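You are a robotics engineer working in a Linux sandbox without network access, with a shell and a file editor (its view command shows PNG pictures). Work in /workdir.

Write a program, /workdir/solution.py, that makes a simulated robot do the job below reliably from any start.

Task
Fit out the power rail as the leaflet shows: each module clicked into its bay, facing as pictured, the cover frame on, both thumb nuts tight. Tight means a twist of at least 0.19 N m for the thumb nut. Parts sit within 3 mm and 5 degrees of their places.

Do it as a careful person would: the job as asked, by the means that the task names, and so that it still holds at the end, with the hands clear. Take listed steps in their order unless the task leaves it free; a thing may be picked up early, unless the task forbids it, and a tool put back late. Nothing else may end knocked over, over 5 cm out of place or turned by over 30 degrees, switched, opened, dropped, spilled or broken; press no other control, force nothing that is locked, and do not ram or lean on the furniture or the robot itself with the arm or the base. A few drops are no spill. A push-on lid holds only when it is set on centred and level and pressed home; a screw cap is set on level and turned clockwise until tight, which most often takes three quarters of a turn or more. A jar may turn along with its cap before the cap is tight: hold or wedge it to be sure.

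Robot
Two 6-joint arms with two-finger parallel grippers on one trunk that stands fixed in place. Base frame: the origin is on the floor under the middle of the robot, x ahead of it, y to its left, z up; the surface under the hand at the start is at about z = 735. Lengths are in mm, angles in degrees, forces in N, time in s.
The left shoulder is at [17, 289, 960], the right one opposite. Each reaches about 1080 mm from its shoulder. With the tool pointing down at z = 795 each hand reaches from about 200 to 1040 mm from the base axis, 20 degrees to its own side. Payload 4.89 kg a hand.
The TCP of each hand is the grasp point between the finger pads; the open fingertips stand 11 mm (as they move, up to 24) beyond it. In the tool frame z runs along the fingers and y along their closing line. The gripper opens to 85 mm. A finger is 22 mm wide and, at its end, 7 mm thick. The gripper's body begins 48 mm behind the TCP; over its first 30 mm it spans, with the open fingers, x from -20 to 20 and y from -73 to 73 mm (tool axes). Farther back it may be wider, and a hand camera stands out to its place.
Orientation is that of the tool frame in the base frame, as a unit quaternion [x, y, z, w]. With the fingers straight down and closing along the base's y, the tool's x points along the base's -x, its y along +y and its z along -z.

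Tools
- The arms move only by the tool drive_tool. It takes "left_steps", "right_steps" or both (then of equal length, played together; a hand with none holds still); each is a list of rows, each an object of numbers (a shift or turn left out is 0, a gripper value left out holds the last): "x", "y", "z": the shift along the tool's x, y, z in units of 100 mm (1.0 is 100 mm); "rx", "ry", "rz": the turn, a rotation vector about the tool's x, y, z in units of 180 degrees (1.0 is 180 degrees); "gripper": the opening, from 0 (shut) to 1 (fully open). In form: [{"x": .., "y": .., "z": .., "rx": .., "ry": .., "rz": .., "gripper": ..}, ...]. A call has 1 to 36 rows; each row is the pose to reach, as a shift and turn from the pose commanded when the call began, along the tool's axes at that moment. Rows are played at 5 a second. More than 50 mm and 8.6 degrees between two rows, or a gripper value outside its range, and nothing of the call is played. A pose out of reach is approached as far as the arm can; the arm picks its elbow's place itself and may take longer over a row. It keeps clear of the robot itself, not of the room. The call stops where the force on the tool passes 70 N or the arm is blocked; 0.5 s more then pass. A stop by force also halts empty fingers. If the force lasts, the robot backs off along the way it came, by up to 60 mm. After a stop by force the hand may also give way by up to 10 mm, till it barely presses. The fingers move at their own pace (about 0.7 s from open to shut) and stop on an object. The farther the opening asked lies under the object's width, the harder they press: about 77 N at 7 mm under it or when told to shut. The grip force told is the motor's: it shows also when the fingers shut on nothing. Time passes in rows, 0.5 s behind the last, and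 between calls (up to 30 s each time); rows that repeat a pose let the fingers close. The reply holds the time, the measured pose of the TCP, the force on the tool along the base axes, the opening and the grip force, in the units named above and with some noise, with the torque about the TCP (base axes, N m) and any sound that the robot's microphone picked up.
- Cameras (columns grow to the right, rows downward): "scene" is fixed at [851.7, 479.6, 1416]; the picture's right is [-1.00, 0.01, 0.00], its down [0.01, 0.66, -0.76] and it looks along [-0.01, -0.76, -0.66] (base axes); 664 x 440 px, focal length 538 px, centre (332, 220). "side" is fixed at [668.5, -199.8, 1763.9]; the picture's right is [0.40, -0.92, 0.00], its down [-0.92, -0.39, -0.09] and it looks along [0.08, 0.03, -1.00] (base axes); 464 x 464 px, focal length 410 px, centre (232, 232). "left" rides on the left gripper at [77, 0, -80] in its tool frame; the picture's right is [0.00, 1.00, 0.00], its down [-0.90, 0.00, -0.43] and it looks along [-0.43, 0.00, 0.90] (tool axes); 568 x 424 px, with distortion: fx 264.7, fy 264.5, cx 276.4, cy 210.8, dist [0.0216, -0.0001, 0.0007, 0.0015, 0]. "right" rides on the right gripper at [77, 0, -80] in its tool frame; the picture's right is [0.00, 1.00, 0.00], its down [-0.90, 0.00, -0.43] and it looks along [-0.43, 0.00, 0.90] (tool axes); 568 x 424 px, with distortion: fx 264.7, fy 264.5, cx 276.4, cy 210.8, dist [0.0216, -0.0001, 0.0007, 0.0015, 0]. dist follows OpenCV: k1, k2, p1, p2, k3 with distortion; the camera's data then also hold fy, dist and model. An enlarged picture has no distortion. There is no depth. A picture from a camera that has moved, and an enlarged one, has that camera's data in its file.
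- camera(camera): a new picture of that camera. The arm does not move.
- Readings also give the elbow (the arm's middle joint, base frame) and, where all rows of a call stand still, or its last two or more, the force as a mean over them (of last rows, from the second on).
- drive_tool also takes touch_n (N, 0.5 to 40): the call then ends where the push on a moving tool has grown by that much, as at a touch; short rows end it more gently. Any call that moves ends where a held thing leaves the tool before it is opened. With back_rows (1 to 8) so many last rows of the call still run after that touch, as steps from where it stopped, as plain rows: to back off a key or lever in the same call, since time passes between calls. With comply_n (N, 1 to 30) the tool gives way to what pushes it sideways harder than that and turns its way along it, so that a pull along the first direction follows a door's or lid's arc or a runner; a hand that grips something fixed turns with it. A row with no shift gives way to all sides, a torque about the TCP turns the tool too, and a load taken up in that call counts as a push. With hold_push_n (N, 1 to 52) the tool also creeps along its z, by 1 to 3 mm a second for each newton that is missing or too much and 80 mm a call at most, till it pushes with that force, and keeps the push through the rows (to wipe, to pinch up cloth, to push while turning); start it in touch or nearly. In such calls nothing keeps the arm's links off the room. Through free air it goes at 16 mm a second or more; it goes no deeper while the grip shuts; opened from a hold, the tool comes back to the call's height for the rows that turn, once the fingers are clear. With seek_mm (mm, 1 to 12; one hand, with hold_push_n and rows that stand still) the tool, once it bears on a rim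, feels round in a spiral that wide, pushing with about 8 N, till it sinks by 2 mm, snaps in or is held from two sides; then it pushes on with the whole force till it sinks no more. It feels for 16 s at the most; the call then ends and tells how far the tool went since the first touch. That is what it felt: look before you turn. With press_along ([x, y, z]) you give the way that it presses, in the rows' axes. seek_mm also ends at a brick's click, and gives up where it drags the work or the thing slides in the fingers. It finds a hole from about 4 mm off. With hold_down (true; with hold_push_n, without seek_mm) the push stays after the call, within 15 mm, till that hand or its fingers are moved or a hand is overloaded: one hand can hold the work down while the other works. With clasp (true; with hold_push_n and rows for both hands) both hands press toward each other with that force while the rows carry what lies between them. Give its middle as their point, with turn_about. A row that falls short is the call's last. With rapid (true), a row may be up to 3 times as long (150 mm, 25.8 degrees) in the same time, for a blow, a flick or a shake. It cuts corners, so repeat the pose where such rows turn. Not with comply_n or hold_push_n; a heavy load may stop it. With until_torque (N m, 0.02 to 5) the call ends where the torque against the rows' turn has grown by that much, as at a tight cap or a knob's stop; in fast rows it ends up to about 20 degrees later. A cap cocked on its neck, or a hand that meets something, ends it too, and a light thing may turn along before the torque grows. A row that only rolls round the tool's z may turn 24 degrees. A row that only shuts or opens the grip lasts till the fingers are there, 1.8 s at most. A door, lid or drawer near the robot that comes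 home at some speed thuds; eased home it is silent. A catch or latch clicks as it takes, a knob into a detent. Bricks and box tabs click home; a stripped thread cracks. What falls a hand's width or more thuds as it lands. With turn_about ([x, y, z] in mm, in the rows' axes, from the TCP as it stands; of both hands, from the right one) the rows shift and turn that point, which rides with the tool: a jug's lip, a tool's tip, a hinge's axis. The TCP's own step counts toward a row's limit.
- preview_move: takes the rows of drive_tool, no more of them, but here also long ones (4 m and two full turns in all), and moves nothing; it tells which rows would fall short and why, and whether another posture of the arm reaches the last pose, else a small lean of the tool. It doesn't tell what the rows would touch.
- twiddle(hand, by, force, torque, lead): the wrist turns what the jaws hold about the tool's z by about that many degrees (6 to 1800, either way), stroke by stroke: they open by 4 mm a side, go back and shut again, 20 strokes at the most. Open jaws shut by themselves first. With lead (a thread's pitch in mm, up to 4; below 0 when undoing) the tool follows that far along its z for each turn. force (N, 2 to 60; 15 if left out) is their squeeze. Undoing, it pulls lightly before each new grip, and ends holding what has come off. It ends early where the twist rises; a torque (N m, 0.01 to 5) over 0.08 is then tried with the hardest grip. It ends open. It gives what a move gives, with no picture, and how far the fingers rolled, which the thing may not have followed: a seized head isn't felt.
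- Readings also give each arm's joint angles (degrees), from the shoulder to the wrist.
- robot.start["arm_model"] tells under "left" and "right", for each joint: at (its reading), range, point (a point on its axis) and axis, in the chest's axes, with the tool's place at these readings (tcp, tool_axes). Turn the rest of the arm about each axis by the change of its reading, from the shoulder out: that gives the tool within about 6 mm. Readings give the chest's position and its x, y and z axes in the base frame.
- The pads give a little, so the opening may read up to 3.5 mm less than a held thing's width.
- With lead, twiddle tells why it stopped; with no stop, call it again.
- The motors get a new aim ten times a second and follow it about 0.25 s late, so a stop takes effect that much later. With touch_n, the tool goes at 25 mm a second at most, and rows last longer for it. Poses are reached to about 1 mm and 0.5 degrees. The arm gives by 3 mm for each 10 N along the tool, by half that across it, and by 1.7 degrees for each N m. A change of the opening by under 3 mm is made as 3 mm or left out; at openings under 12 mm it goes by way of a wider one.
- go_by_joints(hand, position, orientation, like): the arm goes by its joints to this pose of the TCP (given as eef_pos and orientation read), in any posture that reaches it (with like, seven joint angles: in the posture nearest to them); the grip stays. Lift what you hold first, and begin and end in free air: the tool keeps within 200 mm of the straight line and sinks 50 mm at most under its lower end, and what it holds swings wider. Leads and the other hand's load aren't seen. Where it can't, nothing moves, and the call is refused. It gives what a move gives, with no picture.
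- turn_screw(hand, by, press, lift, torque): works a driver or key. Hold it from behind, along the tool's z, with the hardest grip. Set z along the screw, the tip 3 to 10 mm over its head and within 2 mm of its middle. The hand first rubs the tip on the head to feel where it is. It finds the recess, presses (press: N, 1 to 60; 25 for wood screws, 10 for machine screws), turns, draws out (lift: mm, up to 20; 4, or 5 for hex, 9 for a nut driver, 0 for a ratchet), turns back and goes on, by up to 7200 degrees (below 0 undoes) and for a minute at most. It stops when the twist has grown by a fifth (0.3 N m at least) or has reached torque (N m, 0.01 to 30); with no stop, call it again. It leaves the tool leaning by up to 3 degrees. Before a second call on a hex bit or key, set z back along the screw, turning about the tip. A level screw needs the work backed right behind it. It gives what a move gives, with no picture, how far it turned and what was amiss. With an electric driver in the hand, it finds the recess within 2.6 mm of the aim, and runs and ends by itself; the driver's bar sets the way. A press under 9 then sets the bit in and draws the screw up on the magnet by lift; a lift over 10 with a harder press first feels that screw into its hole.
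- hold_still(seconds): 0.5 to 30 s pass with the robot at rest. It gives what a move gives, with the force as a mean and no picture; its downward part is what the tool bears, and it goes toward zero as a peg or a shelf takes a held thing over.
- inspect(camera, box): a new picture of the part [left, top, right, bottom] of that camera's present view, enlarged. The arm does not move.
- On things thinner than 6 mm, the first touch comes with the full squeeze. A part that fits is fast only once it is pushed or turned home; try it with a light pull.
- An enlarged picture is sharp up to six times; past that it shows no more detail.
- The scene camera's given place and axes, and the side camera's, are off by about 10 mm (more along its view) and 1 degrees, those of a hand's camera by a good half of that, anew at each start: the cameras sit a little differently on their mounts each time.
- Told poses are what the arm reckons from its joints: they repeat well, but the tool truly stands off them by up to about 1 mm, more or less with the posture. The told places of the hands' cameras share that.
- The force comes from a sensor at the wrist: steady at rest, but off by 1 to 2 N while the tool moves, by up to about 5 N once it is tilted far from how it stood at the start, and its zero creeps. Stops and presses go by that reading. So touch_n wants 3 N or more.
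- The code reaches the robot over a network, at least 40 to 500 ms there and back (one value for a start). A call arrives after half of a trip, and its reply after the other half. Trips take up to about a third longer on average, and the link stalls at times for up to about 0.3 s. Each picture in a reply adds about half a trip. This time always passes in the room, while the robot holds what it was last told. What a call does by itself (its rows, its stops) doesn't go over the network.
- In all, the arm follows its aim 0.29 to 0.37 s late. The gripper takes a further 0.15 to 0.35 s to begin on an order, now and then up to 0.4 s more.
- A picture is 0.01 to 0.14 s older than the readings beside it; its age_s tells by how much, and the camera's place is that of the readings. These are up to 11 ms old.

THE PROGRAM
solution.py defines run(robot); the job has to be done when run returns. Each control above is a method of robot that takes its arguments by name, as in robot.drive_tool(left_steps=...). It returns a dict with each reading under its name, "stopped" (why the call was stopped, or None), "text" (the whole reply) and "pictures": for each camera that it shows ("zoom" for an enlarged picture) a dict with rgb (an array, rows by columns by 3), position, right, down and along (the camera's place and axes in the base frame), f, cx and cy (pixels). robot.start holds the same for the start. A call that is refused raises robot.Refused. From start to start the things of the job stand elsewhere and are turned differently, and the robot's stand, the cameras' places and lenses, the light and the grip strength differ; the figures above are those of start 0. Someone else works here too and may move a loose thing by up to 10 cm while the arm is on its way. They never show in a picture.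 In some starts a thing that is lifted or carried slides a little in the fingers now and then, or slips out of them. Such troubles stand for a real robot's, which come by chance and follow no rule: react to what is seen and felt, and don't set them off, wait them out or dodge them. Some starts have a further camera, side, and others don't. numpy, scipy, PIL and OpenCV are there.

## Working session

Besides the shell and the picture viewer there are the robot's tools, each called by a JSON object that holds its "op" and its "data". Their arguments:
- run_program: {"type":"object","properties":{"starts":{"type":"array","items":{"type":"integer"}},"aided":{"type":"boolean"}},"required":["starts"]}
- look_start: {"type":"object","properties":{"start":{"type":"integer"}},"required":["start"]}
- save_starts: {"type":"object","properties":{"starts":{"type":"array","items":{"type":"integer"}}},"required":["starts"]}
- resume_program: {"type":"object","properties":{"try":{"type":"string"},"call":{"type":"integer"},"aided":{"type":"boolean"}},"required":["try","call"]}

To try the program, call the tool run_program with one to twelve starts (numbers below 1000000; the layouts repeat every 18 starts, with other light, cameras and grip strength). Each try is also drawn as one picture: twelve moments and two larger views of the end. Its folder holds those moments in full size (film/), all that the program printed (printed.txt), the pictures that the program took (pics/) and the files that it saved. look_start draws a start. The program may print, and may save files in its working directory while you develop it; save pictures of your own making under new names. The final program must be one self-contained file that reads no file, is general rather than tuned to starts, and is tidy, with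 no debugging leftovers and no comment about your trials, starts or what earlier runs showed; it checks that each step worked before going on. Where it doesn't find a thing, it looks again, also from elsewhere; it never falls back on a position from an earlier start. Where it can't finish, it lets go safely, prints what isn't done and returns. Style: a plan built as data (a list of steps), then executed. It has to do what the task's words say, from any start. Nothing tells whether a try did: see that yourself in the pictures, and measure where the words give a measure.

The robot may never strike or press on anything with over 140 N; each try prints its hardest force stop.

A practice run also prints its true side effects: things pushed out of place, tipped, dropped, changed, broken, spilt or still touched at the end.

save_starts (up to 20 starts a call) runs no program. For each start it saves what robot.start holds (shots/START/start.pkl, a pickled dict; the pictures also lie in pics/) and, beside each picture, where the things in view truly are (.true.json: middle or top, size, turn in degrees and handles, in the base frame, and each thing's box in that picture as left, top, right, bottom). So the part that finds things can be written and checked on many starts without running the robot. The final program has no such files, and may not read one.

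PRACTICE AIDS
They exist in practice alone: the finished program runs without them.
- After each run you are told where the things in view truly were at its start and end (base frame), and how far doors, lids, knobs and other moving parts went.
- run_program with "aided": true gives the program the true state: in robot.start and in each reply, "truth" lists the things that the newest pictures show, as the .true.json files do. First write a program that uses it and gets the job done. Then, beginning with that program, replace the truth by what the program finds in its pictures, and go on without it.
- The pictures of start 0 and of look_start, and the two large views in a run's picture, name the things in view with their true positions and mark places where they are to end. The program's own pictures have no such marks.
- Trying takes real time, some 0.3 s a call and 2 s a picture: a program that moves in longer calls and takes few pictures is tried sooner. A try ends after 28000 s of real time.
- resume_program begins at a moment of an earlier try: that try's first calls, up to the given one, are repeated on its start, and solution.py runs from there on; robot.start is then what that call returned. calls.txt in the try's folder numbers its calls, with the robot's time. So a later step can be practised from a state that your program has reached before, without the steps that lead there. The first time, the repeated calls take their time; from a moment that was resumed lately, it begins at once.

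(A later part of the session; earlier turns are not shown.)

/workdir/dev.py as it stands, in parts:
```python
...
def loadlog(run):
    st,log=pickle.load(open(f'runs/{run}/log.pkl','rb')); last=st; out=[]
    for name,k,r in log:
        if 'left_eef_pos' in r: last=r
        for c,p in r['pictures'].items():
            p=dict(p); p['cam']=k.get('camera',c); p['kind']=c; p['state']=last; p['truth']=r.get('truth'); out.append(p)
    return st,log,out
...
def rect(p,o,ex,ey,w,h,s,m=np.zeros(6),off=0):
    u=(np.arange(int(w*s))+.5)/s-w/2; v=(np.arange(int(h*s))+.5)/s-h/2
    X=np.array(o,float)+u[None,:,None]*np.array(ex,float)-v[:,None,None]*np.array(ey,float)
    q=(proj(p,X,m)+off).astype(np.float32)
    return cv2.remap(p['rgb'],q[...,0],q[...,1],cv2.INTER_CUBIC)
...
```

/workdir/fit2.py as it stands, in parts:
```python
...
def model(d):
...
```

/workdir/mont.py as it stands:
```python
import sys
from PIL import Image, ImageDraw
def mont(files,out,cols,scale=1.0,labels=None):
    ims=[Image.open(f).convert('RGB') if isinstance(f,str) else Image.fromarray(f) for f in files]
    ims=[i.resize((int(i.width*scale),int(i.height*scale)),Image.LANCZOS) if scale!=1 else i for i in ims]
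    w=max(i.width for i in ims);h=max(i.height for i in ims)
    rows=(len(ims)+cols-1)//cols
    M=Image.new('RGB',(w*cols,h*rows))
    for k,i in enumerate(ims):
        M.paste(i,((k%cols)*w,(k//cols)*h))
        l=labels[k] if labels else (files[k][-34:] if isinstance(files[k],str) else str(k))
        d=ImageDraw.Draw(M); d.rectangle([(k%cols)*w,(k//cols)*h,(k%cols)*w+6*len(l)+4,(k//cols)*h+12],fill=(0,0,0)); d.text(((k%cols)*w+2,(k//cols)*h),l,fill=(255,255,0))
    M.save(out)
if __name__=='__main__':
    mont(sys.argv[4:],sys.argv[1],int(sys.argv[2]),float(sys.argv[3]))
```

View /workdir/v/scenes_a.png

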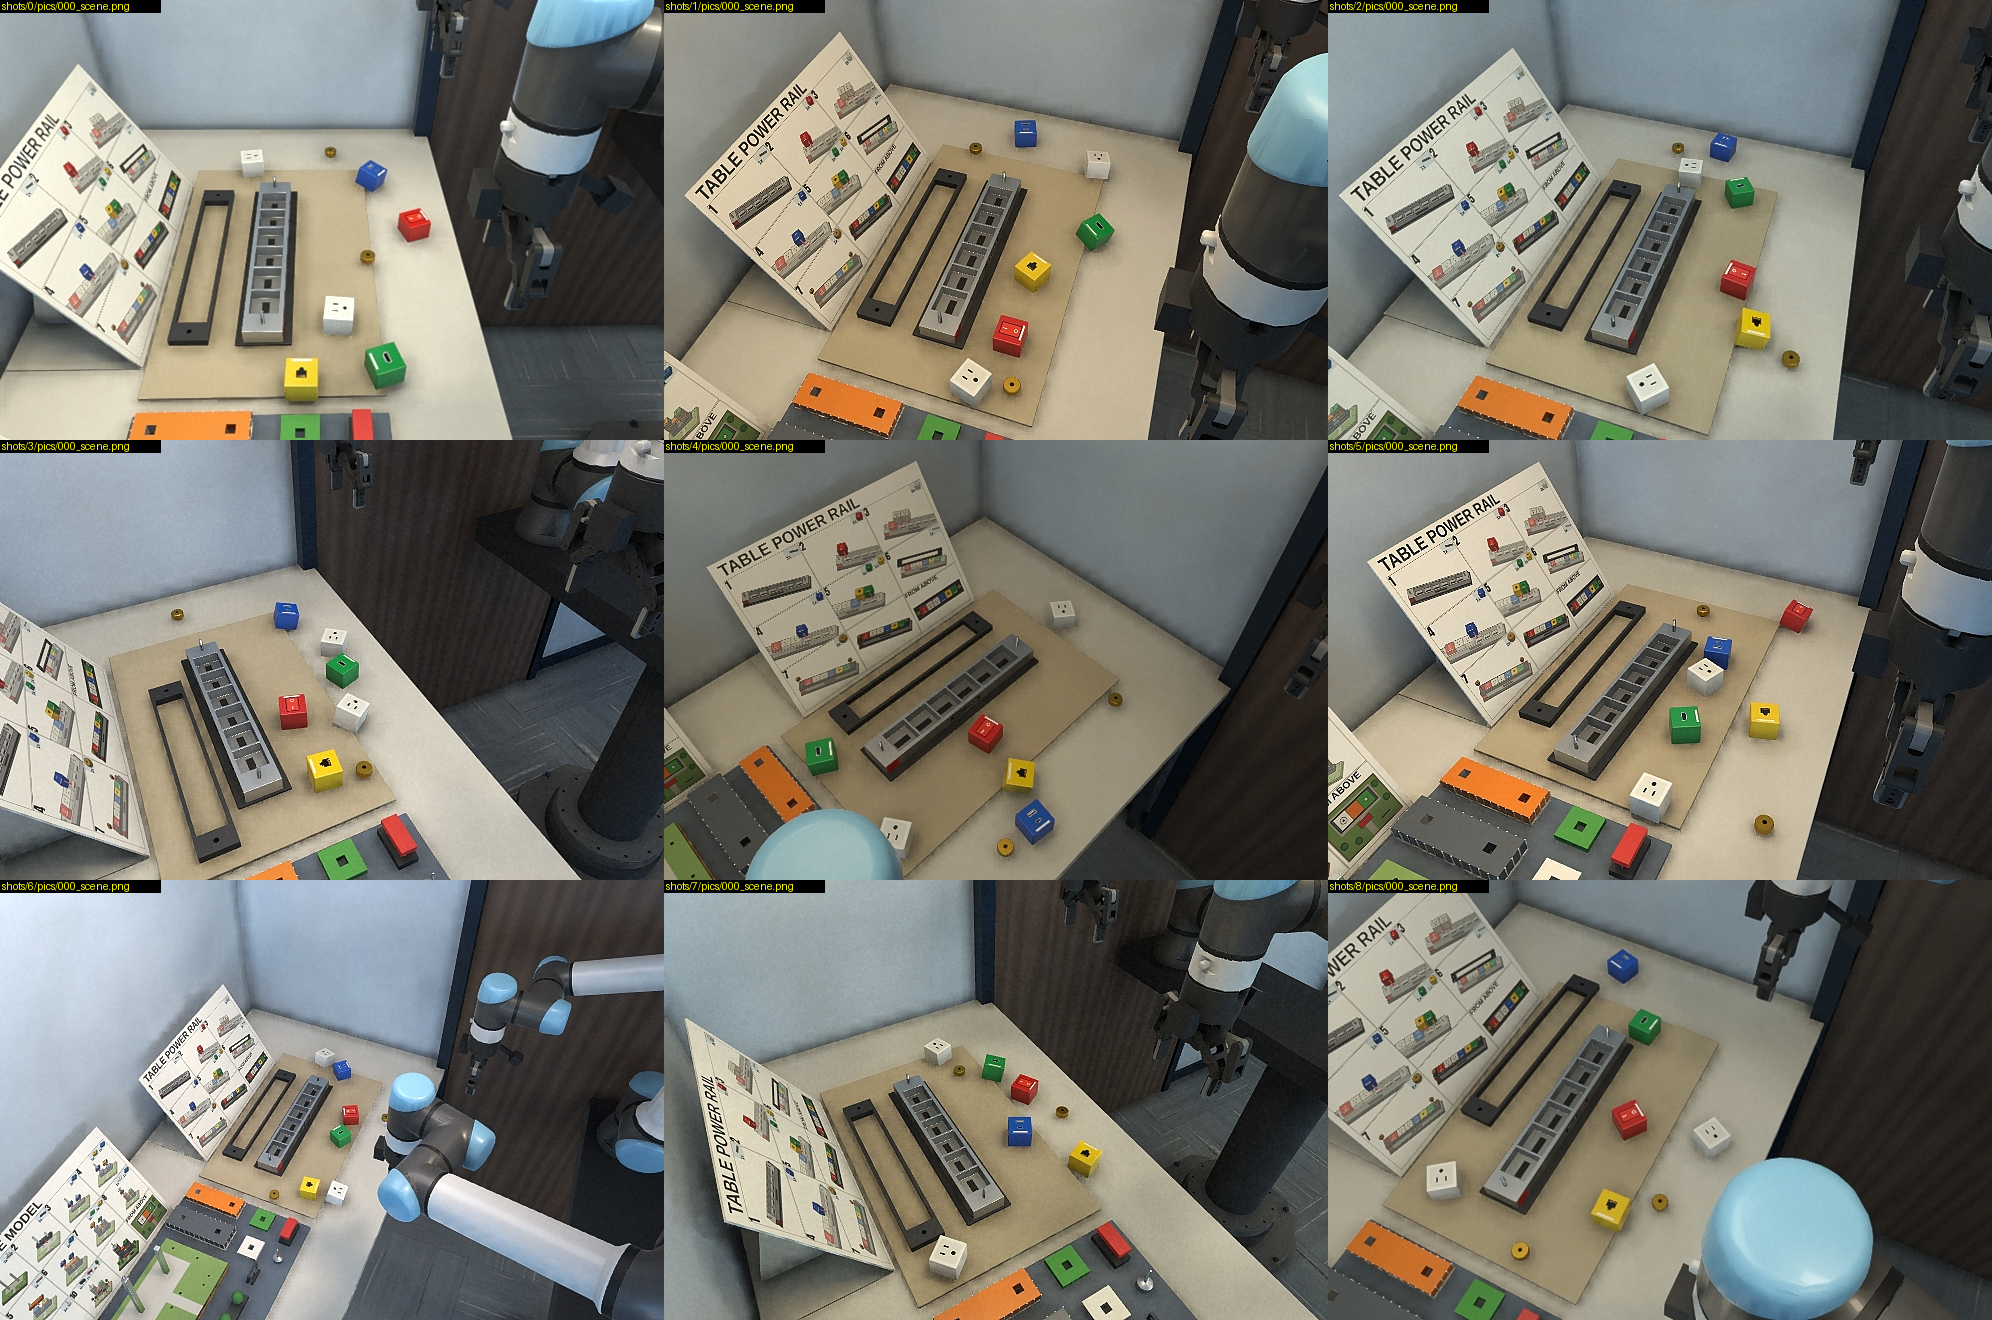

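View /workdir/v/scenes_b.png

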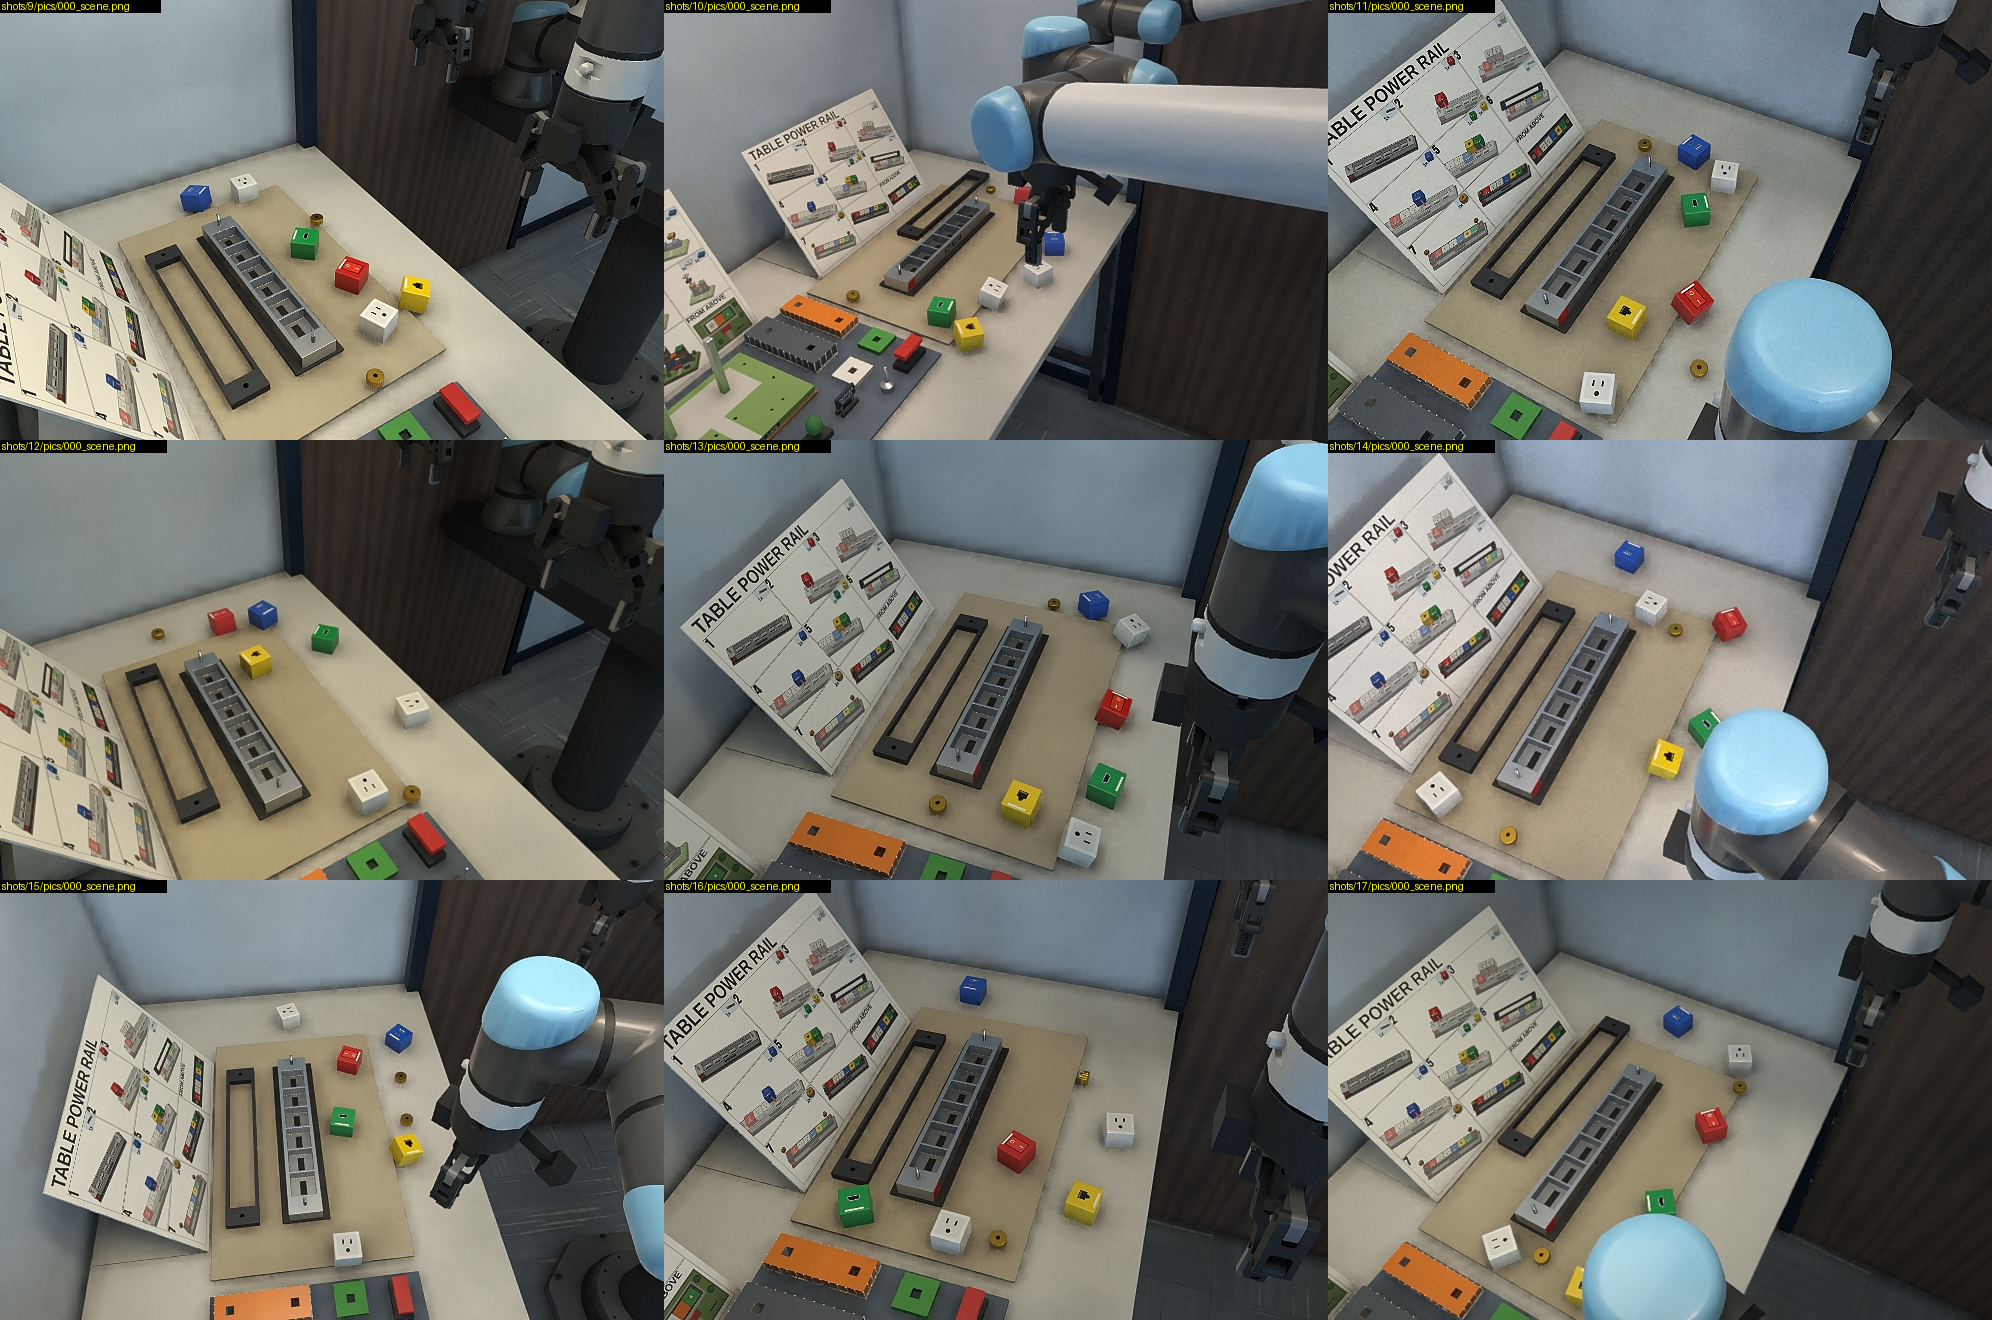

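```bash
cd /workdir && python3 mont.py v/hands_a.png 3 1.0 $(for i in 0 2 3 4 5 10 14 15 16; do echo shots/$i/pics/000_right.png; done); python3 - <<'E'
import pickle,numpy as np
d=pickle.load(open('shots/0/start.pkl','rb'))
for k,v in d.items():
    if k=='pictures':
        for c,p in v.items(): print(c,{a:(b if a!='rgb' else b.shape) for a,b in p.items()})
    elif k!='text': print(k,v)
from dev import *
st,log,P=loadlog('004_start0')
for p in P[:3]: print({a:(b if a not in('rgb','state','truth') else '') for a,b in p.items()})
print([ (n,list(r.keys())) for n,k,r in log[:3]])
E
```

```text
stopped None
time_s 0.0
left_eef_pos [640.5, 89.3, 989.5]
left_orientation [0.001, 1.0, -0.001, 0.0]
left_ft_force [0.0, 0.0, 0.0]
left_moment [0.0, 0.0, 0.0]
left_grip_width 85.3
left_grip_force 0.1
left_joint angles [18.1, 25.0, 0.0, 81.9, 106.9, 89.9, 18.0]
left_elbow [228.0, 358.0, 1344.9]
right_eef_pos [632.9, -358.5, 1019.6]
right_orientation [0.0, 1.0, -0.002, 0.001]
right_ft_force [0.0, 0.0, 0.0]
right_moment [0.0, 0.0, 0.0]
right_grip_width 85.3
right_grip_force 0.1
right_joint angles [-7.2, 11.6, 0.0, 95.5, 107.2, 90.2, -7.2]
right_elbow [144.9, -424.0, 1376.0]
chest position [-0.0, 0.1, 960.0]
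chest axes [[1.0, 0.0, 0.0], [0.0, 1.0, 0.0], [0.0, 0.0, 1.0]]
scene {'position': array([ 851.7,  479.6, 1416. ]), 'right': array([-1.    ,  0.0095,  0.    ]), 'down': array([ 0.0062,  0.6551, -0.7555]), 'along': array([-0.0072, -0.7555, -0.6551]), 'f': 538.1, 'cx': 332.0, 'cy': 220.0, 'age_s': 0.1, 'rgb': (440, 664, 3)}
right {'position': array([ 555.4, -358.6, 1100.3]), 'right': array([ 0.001 ,  1.    , -0.0037]), 'down': array([9.019e-01, 7.000e-04, 4.320e-01]), 'along': array([ 0.432 , -0.0038, -0.9019]), 'f': 264.7, 'cx': 276.4, 'cy': 210.8, 'fy': 264.5, 'dist': array([ 0.0216, -0.0001,  0.0007,  0.0015,  0.    ]), 'model': 'radial', 'age_s': 0.034, 'rgb': (424, 568, 3)}
left {'position': array([ 564.3,   89.7, 1068.9]), 'right': array([ 0.0021,  1.    , -0.0013]), 'down': array([ 0.9027, -0.0013,  0.4301]), 'along': array([ 0.4301, -0.0021, -0.9027]), 'f': 264.7, 'cx': 276.4, 'cy': 210.8, 'fy': 264.5, 'dist': array([ 0.0216, -0.0001,  0.0007,  0.0015,  0.    ]), 'model': 'radial', 'age_s': 0.026, 'rgb': (424, 568, 3)}
side {'position': array([ 668.5, -199.8, 1763.9]), 'right': array([ 0.3955, -0.9185,  0.    ]), 'down': array([-0.915 , -0.3941, -0.0861]), 'along': array([ 0.079 ,  0.034 , -0.9963]), 'f': 410.3, 'cx': 232.0, 'cy': 232.0, 'age_s': 0.057, 'rgb': (464, 464, 3)}
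arm_model {'left': {'at': [18.07, 24.98, 0.0, 81.88, 106.86, 89.95, 18.01], 'range': [[-170.0, 170.0], [-95.0, 112.0], [0.0, 0.0], [2.0, 164.0], [-66.0, 273.0], [-170.0, 170.0], [-175.0, 175.0]], 'point': [[60.0, 420.0, 0.0], [17.2, 288.8, 0.0], [17.2, 288.8, 0.0], [228.4, 357.7, 385.3], [585.1, 241.3, 271.6], [545.7, 120.6, 271.6], [640.8, 89.5, 171.6]], 'axis': [[0.0, 0.0, -1.0], [0.3101, 0.9507, 0.0], [0.0, 0.0, 0.0], [0.3101, 0.9507, 0.0], [-0.3101, -0.9507, 0.0], [0.9507, -0.3101, 0.0], [0.0003, 0.0009, 1.0]], 'slides': [False, False, False, False, False, False, False], 'tcp': [640.7, 89.4, 29.5], 'tool_axes': [[-1.0, 0.0009, 0.0003], [0.0009, 1.0, -0.0009], [-0.0003, -0.0009, -1.0]]}, 'right': {'at': [-7.25, 11.57, 0.0, 95.49, 107.2, 90.17, -7.25], 'range': [[-170.0, 170.0], [-95.0, 112.0], [0.0, 0.0], [2.0, 164.0], [-66.0, 273.0], [-170.0, 170.0], [-175.0, 175.0]], 'point': [[60.0, -420.0, 0.0], [77.4, -283.1, 0.0], [77.4, -283.1, 0.0], [145.4, -423.8, 416.4], [517.2, -471.1, 301.4], [533.2, -345.1, 301.4], [632.6, -358.0, 201.7]], 'axis': [[0.0, 0.0, 1.0], [0.1261, 0.992, 0.0], [0.0, 0.0, 0.0], [0.1261, 0.992, 0.0], [-0.1261, -0.992, 0.0], [-0.992, 0.1261, -0.0025], [0.0022, -0.0032, -1.0]], 'slides': [False, False, False, False, False, False, False], 'tcp': [632.9, -358.5, 59.6], 'tool_axes': [[-1.0, 0.0, -0.0022], [0.0, 1.0, -0.0032], [0.0022, -0.0032, -1.0]]}}
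{'position': array([ 807.4, -165.5, 1069.8]), 'right': array([ 0.0026,  1.    , -0.0013]), 'down': array([ 0.9373, -0.002 ,  0.3484]), 'along': array([ 0.3484, -0.0021, -0.9373]), 'f': 264.7, 'cx': 276.4, 'cy': 210.8, 'fy': 264.5, 'dist': array([ 0.0216, -0.0001,  0.0007,  0.0015,  0.    ]), 'model': 'radial', 'age_s': 0.041, 'rgb': '', 'cam': 'right', 'kind': 'right', 'state': '', 'truth': ''}
{'position': array([ 771.6, -165. ,  972.8]), 'right': array([0.002 , 1.    , 0.0038]), 'down': array([ 0.812 , -0.0038,  0.5837]), 'along': array([ 0.5837,  0.0019, -0.812 ]), 'f': 264.7, 'cx': 276.4, 'cy': 210.8, 'fy': 264.5, 'dist': array([ 0.0216, -0.0001,  0.0007,  0.0015,  0.    ]), 'model': 'radial', 'age_s': 0.016, 'rgb': '', 'cam': 'right', 'kind': 'right', 'state': '', 'truth': ''}
{'position': array([ 853.9, -260.5,  948.1]), 'right': array([ 7.0e-04,  1.0e+00, -1.6e-03]), 'down': array([ 9.380e-01, -1.000e-04,  3.464e-01]), 'along': array([ 0.3464, -0.0017, -0.938 ]), 'f': 264.7, 'cx': 276.4, 'cy': 210.8, 'fy': 264.5, 'dist': array([ 0.0216, -0.0001,  0.0007,  0.0015,  0.    ]), 'model': 'radial', 'age_s': 0.029, 'rgb': '', 'cam': 'right', 'kind': 'right', 'state': '', 'truth': ''}
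[('drive_tool', ['stopped', 'text', 'time_s', 'left_eef_pos', 'left_orientation', 'left_ft_force', 'left_moment', 'left_grip_width', 'left_grip_force', 'left_joint angles', 'left_elbow', 'right_eef_pos', 'right_orientation', 'right_ft_force', 'right_moment', 'right_grip_width', 'right_grip_force', 'right_joint angles', 'right_elbow', "left joints allow a turn about the tool's z of", 'chest position', 'chest axes', 'truth', 'pictures']), ('drive_tool', ['stopped', 'text', 'time_s', 'left_eef_pos', 'left_orientation', 'left_ft_force', 'left_mean force', 'left_moment', 'left_grip_width', 'left_grip_force', 'left_joint angles', 'left_elbow', 'right_eef_pos', 'right_orientation', 'right_ft_force', 'right_mean force', 'right_moment', 'right_grip_width', 'right_grip_force', 'right_joint angles', 'right_elbow', "right joints allow a turn about the tool's z of", 'chest position', 'chest axes', 'truth', 'pictures']), ('camera', ['stopped', 'text', 'taken', 'truth', 'pictures'])]
```

View /workdir/v/hands_a.png

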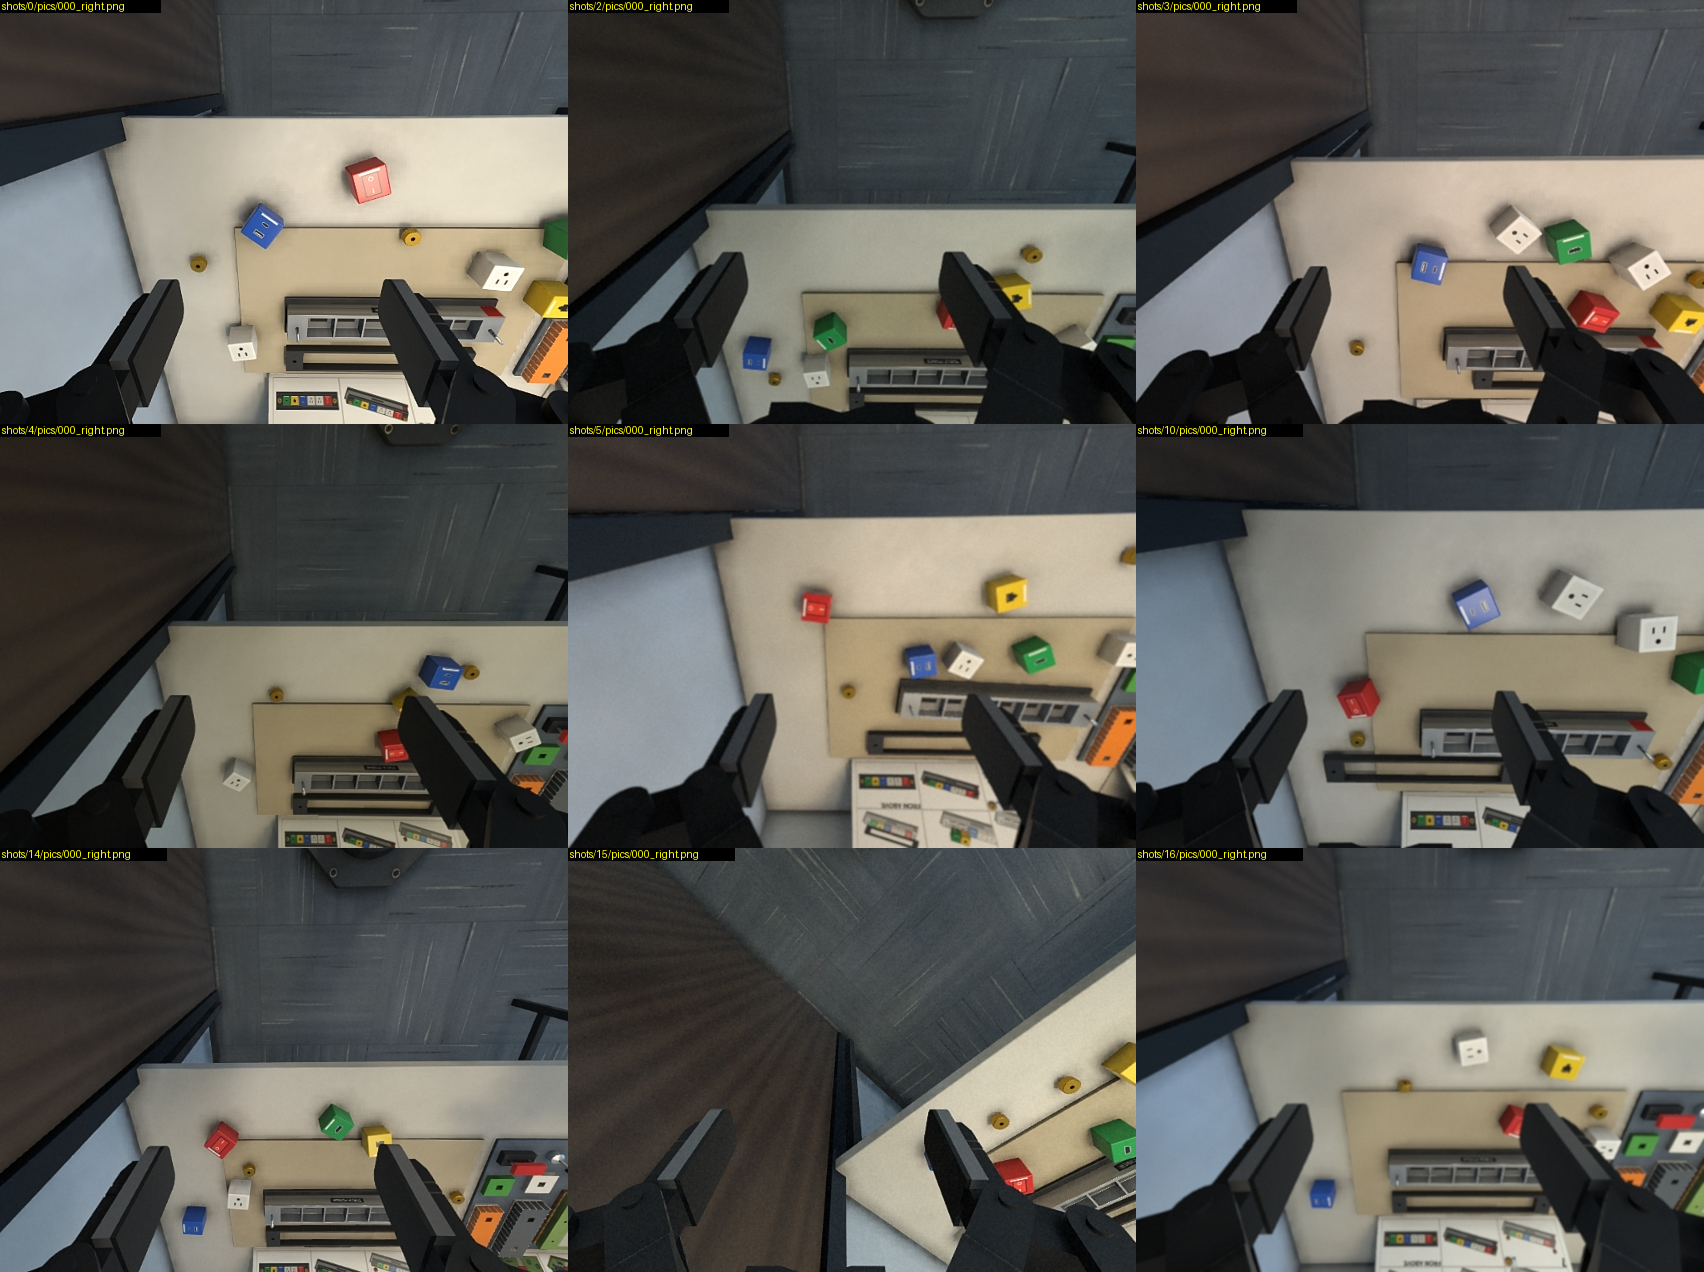

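```bash
mkdir -p /workdir/src && cd /workdir && cat > src/a_geom.py <<'E'
"""Fit out the power rail: six modules, the cover frame and two thumb nuts.

The hand cameras find every part by matching its edges to a model.  Grasps and paths are chosen with a model of
the arms and the desk, and each step is checked by sight and by feel before the next one begins.
Lengths are in mm, angles in degrees, poses are 4 x 4 matrices in the base frame.
"""
import itertools

import cv2
import numpy as np
from numpy.linalg import inv, norm

TABLE = 735.0
BOARD = TABLE + 8
UP = np.array([0.0, 0.0, 1.0])


class Retry(Exception):
    """An attempt has failed, but the step may be tried again."""


# ---------------------------------------------------------------- geometry

def pose(x=0.0, y=0.0, z=0.0, rx=0.0, ry=0.0, rz=0.0):
    """A pose from a shift and a rotation vector."""
    matrix = np.eye(4)
    matrix[:3, :3] = cv2.Rodrigues(np.radians([rx, ry, rz], dtype=float))[0]
    matrix[:3, 3] = x, y, z
    return matrix


def from_axes(x, z, origin):
    matrix = np.eye(4)
    matrix[:3] = np.column_stack([x, np.cross(z, x), z, origin])
    return matrix


def shifted(place, by):
    """The pose moved along the base axes."""
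    return pose(*by) @ place


def turn_of(place):
    """The rotation vector of a pose."""
    return np.degrees(Rotation.from_matrix(place[:3, :3]).as_rotvec())


def yaw_of(place):
    return np.degrees(np.arctan2(place[1, 0], place[0, 0]))


def tilt_of(place):
    return np.degrees(np.arccos(np.clip(place[2, 2], -1, 1)))


def apart(a, b):
    """Distance and angle between two poses."""
    return norm(a[:3, 3] - b[:3, 3]), norm(turn_of(inv(a) @ b))


def carry(place, points):
    """Points given in a pose's axes, in the axes that the pose is given in."""
    return np.asarray(points, float) @ place[:3, :3].T + place[:3, 3]


def unit(vectors):
    return vectors / (norm(vectors, axis=-1, keepdims=True) + 1e-12)


def box(x, y, z):
    """A box as the map of the cube [-1, 1]^3 onto it; each argument is a range or half a centred one."""
    low, high = np.array([sorted(r) if np.ndim(r) else (-r, r) for r in (x, y, z)], float).T
    matrix = np.diag([*(high - low) / 2, 1.0])
    matrix[:3, 3] = (high + low) / 2
    return matrix


def clearance(ours, theirs, enough=25.0):
    """The least gap between two sets of boxes, by their separating axes; no more than `enough`."""
    half = norm(theirs[:, :3, :3], axis=1)
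    offset = ours[:, None, :3, 3] - theirs[None, :, :3, 3]
    local = np.einsum("nmi,mij->nmj", offset, theirs[:, :3, :3] / half[:, None])
    rough = norm(np.maximum(abs(local) - half, 0), axis=2) - norm(ours[:, :3, :3], axis=(1, 2))[:, None]
    i, j = np.nonzero(rough < enough)
    if not len(i):
        return enough
    a, b = ours[i, :3, :3].swapaxes(1, 2), theirs[j, :3, :3].swapaxes(1, 2)
    axes = unit(np.concatenate([a, b, np.cross(a[:, :, None], b[:, None]).reshape(-1, 9, 3)], axis=1))
    reach = abs(axes @ np.concatenate([a, b], axis=1).swapaxes(1, 2)).sum(2)
    return min(enough, (abs(axes @ offset[i, j, :, None])[..., 0] - reach).max(1).min())


def hidden(points, eye, boxes):
    """Which of the points lie behind one of the boxes, seen from the eye."""
    into = inv(boxes)
    start = into[:, :3, :3] @ eye + into[:, :3, 3]
    ray = np.einsum("mij,nj->nmi", into[:, :3, :3], points - eye) + 1e-12
    near, far = (-1 - start) / ray, (1 - start) / ray
    enter, leave = np.minimum(near, far).max(2), np.maximum(near, far).min(2)
    return ((enter < leave) & (leave > 0) & (enter < 1 - 1.5 / norm(points - eye, axis=1)[:, None])).any(1)
E
sed -i 's/^from numpy.linalg import inv, norm$/from numpy.linalg import inv, norm\nfrom scipy.spatial.transform import Rotation/' src/a_geom.py
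ls runs/004_start0/pics | tail -30; cat t2.py
```

```text
050_right.json
050_right.png
051_zoom.json
051_zoom.png
053_right.json
053_right.png
054_zoom.json
054_zoom.png
060_left.json
060_left.png
062_left.json
062_left.png
065_left.json
065_left.png
066_right.json
066_right.png
068_left.json
068_left.png
069_right.json
069_right.png
072_left.json
072_left.png
073_right.json
073_right.png
075_left.json
075_left.png
076_right.json
076_right.png
080_left.json
080_left.png
def run(robot):
    a=A(robot)
    def go(h,p,R):
        q=ik(h,p,R); print('ik',q if q is None else q.round(1))
        if q is None or q[3]<10: print('skip'); return False
        a.move(h,p,R,hold=2); return True
    a.move('left',[560,200,1000],ori(0))
    for t,R,d in (((923,-165,760),ori(0,-5),330),((923,-165,760),ori(0,10),260),((923,-260,760),ori(0,-5),200),((923,-260,760),ori(45,0),200),((923,-260,760),ori(90,0),200),((923,-165,760),ori(90,0,-10),240),((923,-240,760),ori(140,0),200),((923,-240,760),ori(60,0),240),((923,-140,760),ori(0,5),200),((923,-165,760),ori(-45,0),220),((923,-200,760),ori(-90,0),200),((923,-200,760),ori(-130,0),200),((923,-165,760),ori(-60,0),240),((1020,-200,760),ori(0,15),240)):
        if go('right',view(t,R,d),R): a.call('camera',camera='right')
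    for t,R in (((975,-420,781),ori(-45,18)),((757,-159,759),ori(0,-10)),((811,-27,781),ori(0,-10)),((865,81,781),ori(20,5)),((750,61,781),ori(0,-10)),((667,-238,773),ori(0,-10)),((734,-380,778),ori(-30,-10))):
        if go('right',view(t,R,190),R):
            a.call('camera',camera='right'); a.call('inspect',camera='right',box=[206,158,346,263])
    go('right',[700,-120,950],ori(0))
    R=ori(-90,60)
    go('left',[650,130,1000],ori(-45,30))
    go('left',view([700,-120,1030],R,330),R); a.call('camera',camera='left')
    go('right',[700,-120,950],ori(90)); a.call('camera',camera='left')
    for w in (60,44,26,0):
        a.grip('right',w); a.call('camera',camera='left'); a.call('camera',camera='right')
    go('right',[700,-120,950],ori(0));go('right',[700,-120,950],ori(-90)); a.call('camera',camera='left')
    a.save()
```

```bash
cd /workdir && python3 - <<'E'
from dev import *
from mont import mont
st,log,P=loadlog('004_start0')
L=[p for p in P if p['cam']=='left']
ims=[];lab=[]
for i,p in enumerate(L):
    s=p['state'];R=Rot.from_quat(s['right_orientation']).as_matrix();o=np.array(s['right_eef_pos'])
    ax=R[:,1] if i in(1,2,3,4,5,6) else R[:,0]
    im=rect(p,o-R[:,2]*60,ax,-R[:,2],260,220,2.4).copy()
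    im=np.clip(255*(im/255.)**.5,0,255).astype(np.uint8)
    for k in range(-120,121,20):
        cv2.line(im,(int((k+130)*2.4),0),(int((k+130)*2.4),528),(255,255,0) if k==0 else (0,200,0),1)
    for k in range(-160,41,20):
        y=int((k+60+110)*2.4);cv2.line(im,(0,y),(624,y),(255,255,0) if k==0 else (0,200,0),1)
    ims.append(im);lab.append(f"{i} w={s['right_grip_width']}")
mont([ims[i] for i in (0,1,2,3,4,6)],'v/g.png',3,1,[lab[i] for i in (0,1,2,3,4,6)])
E
```

```text
(no output)
```

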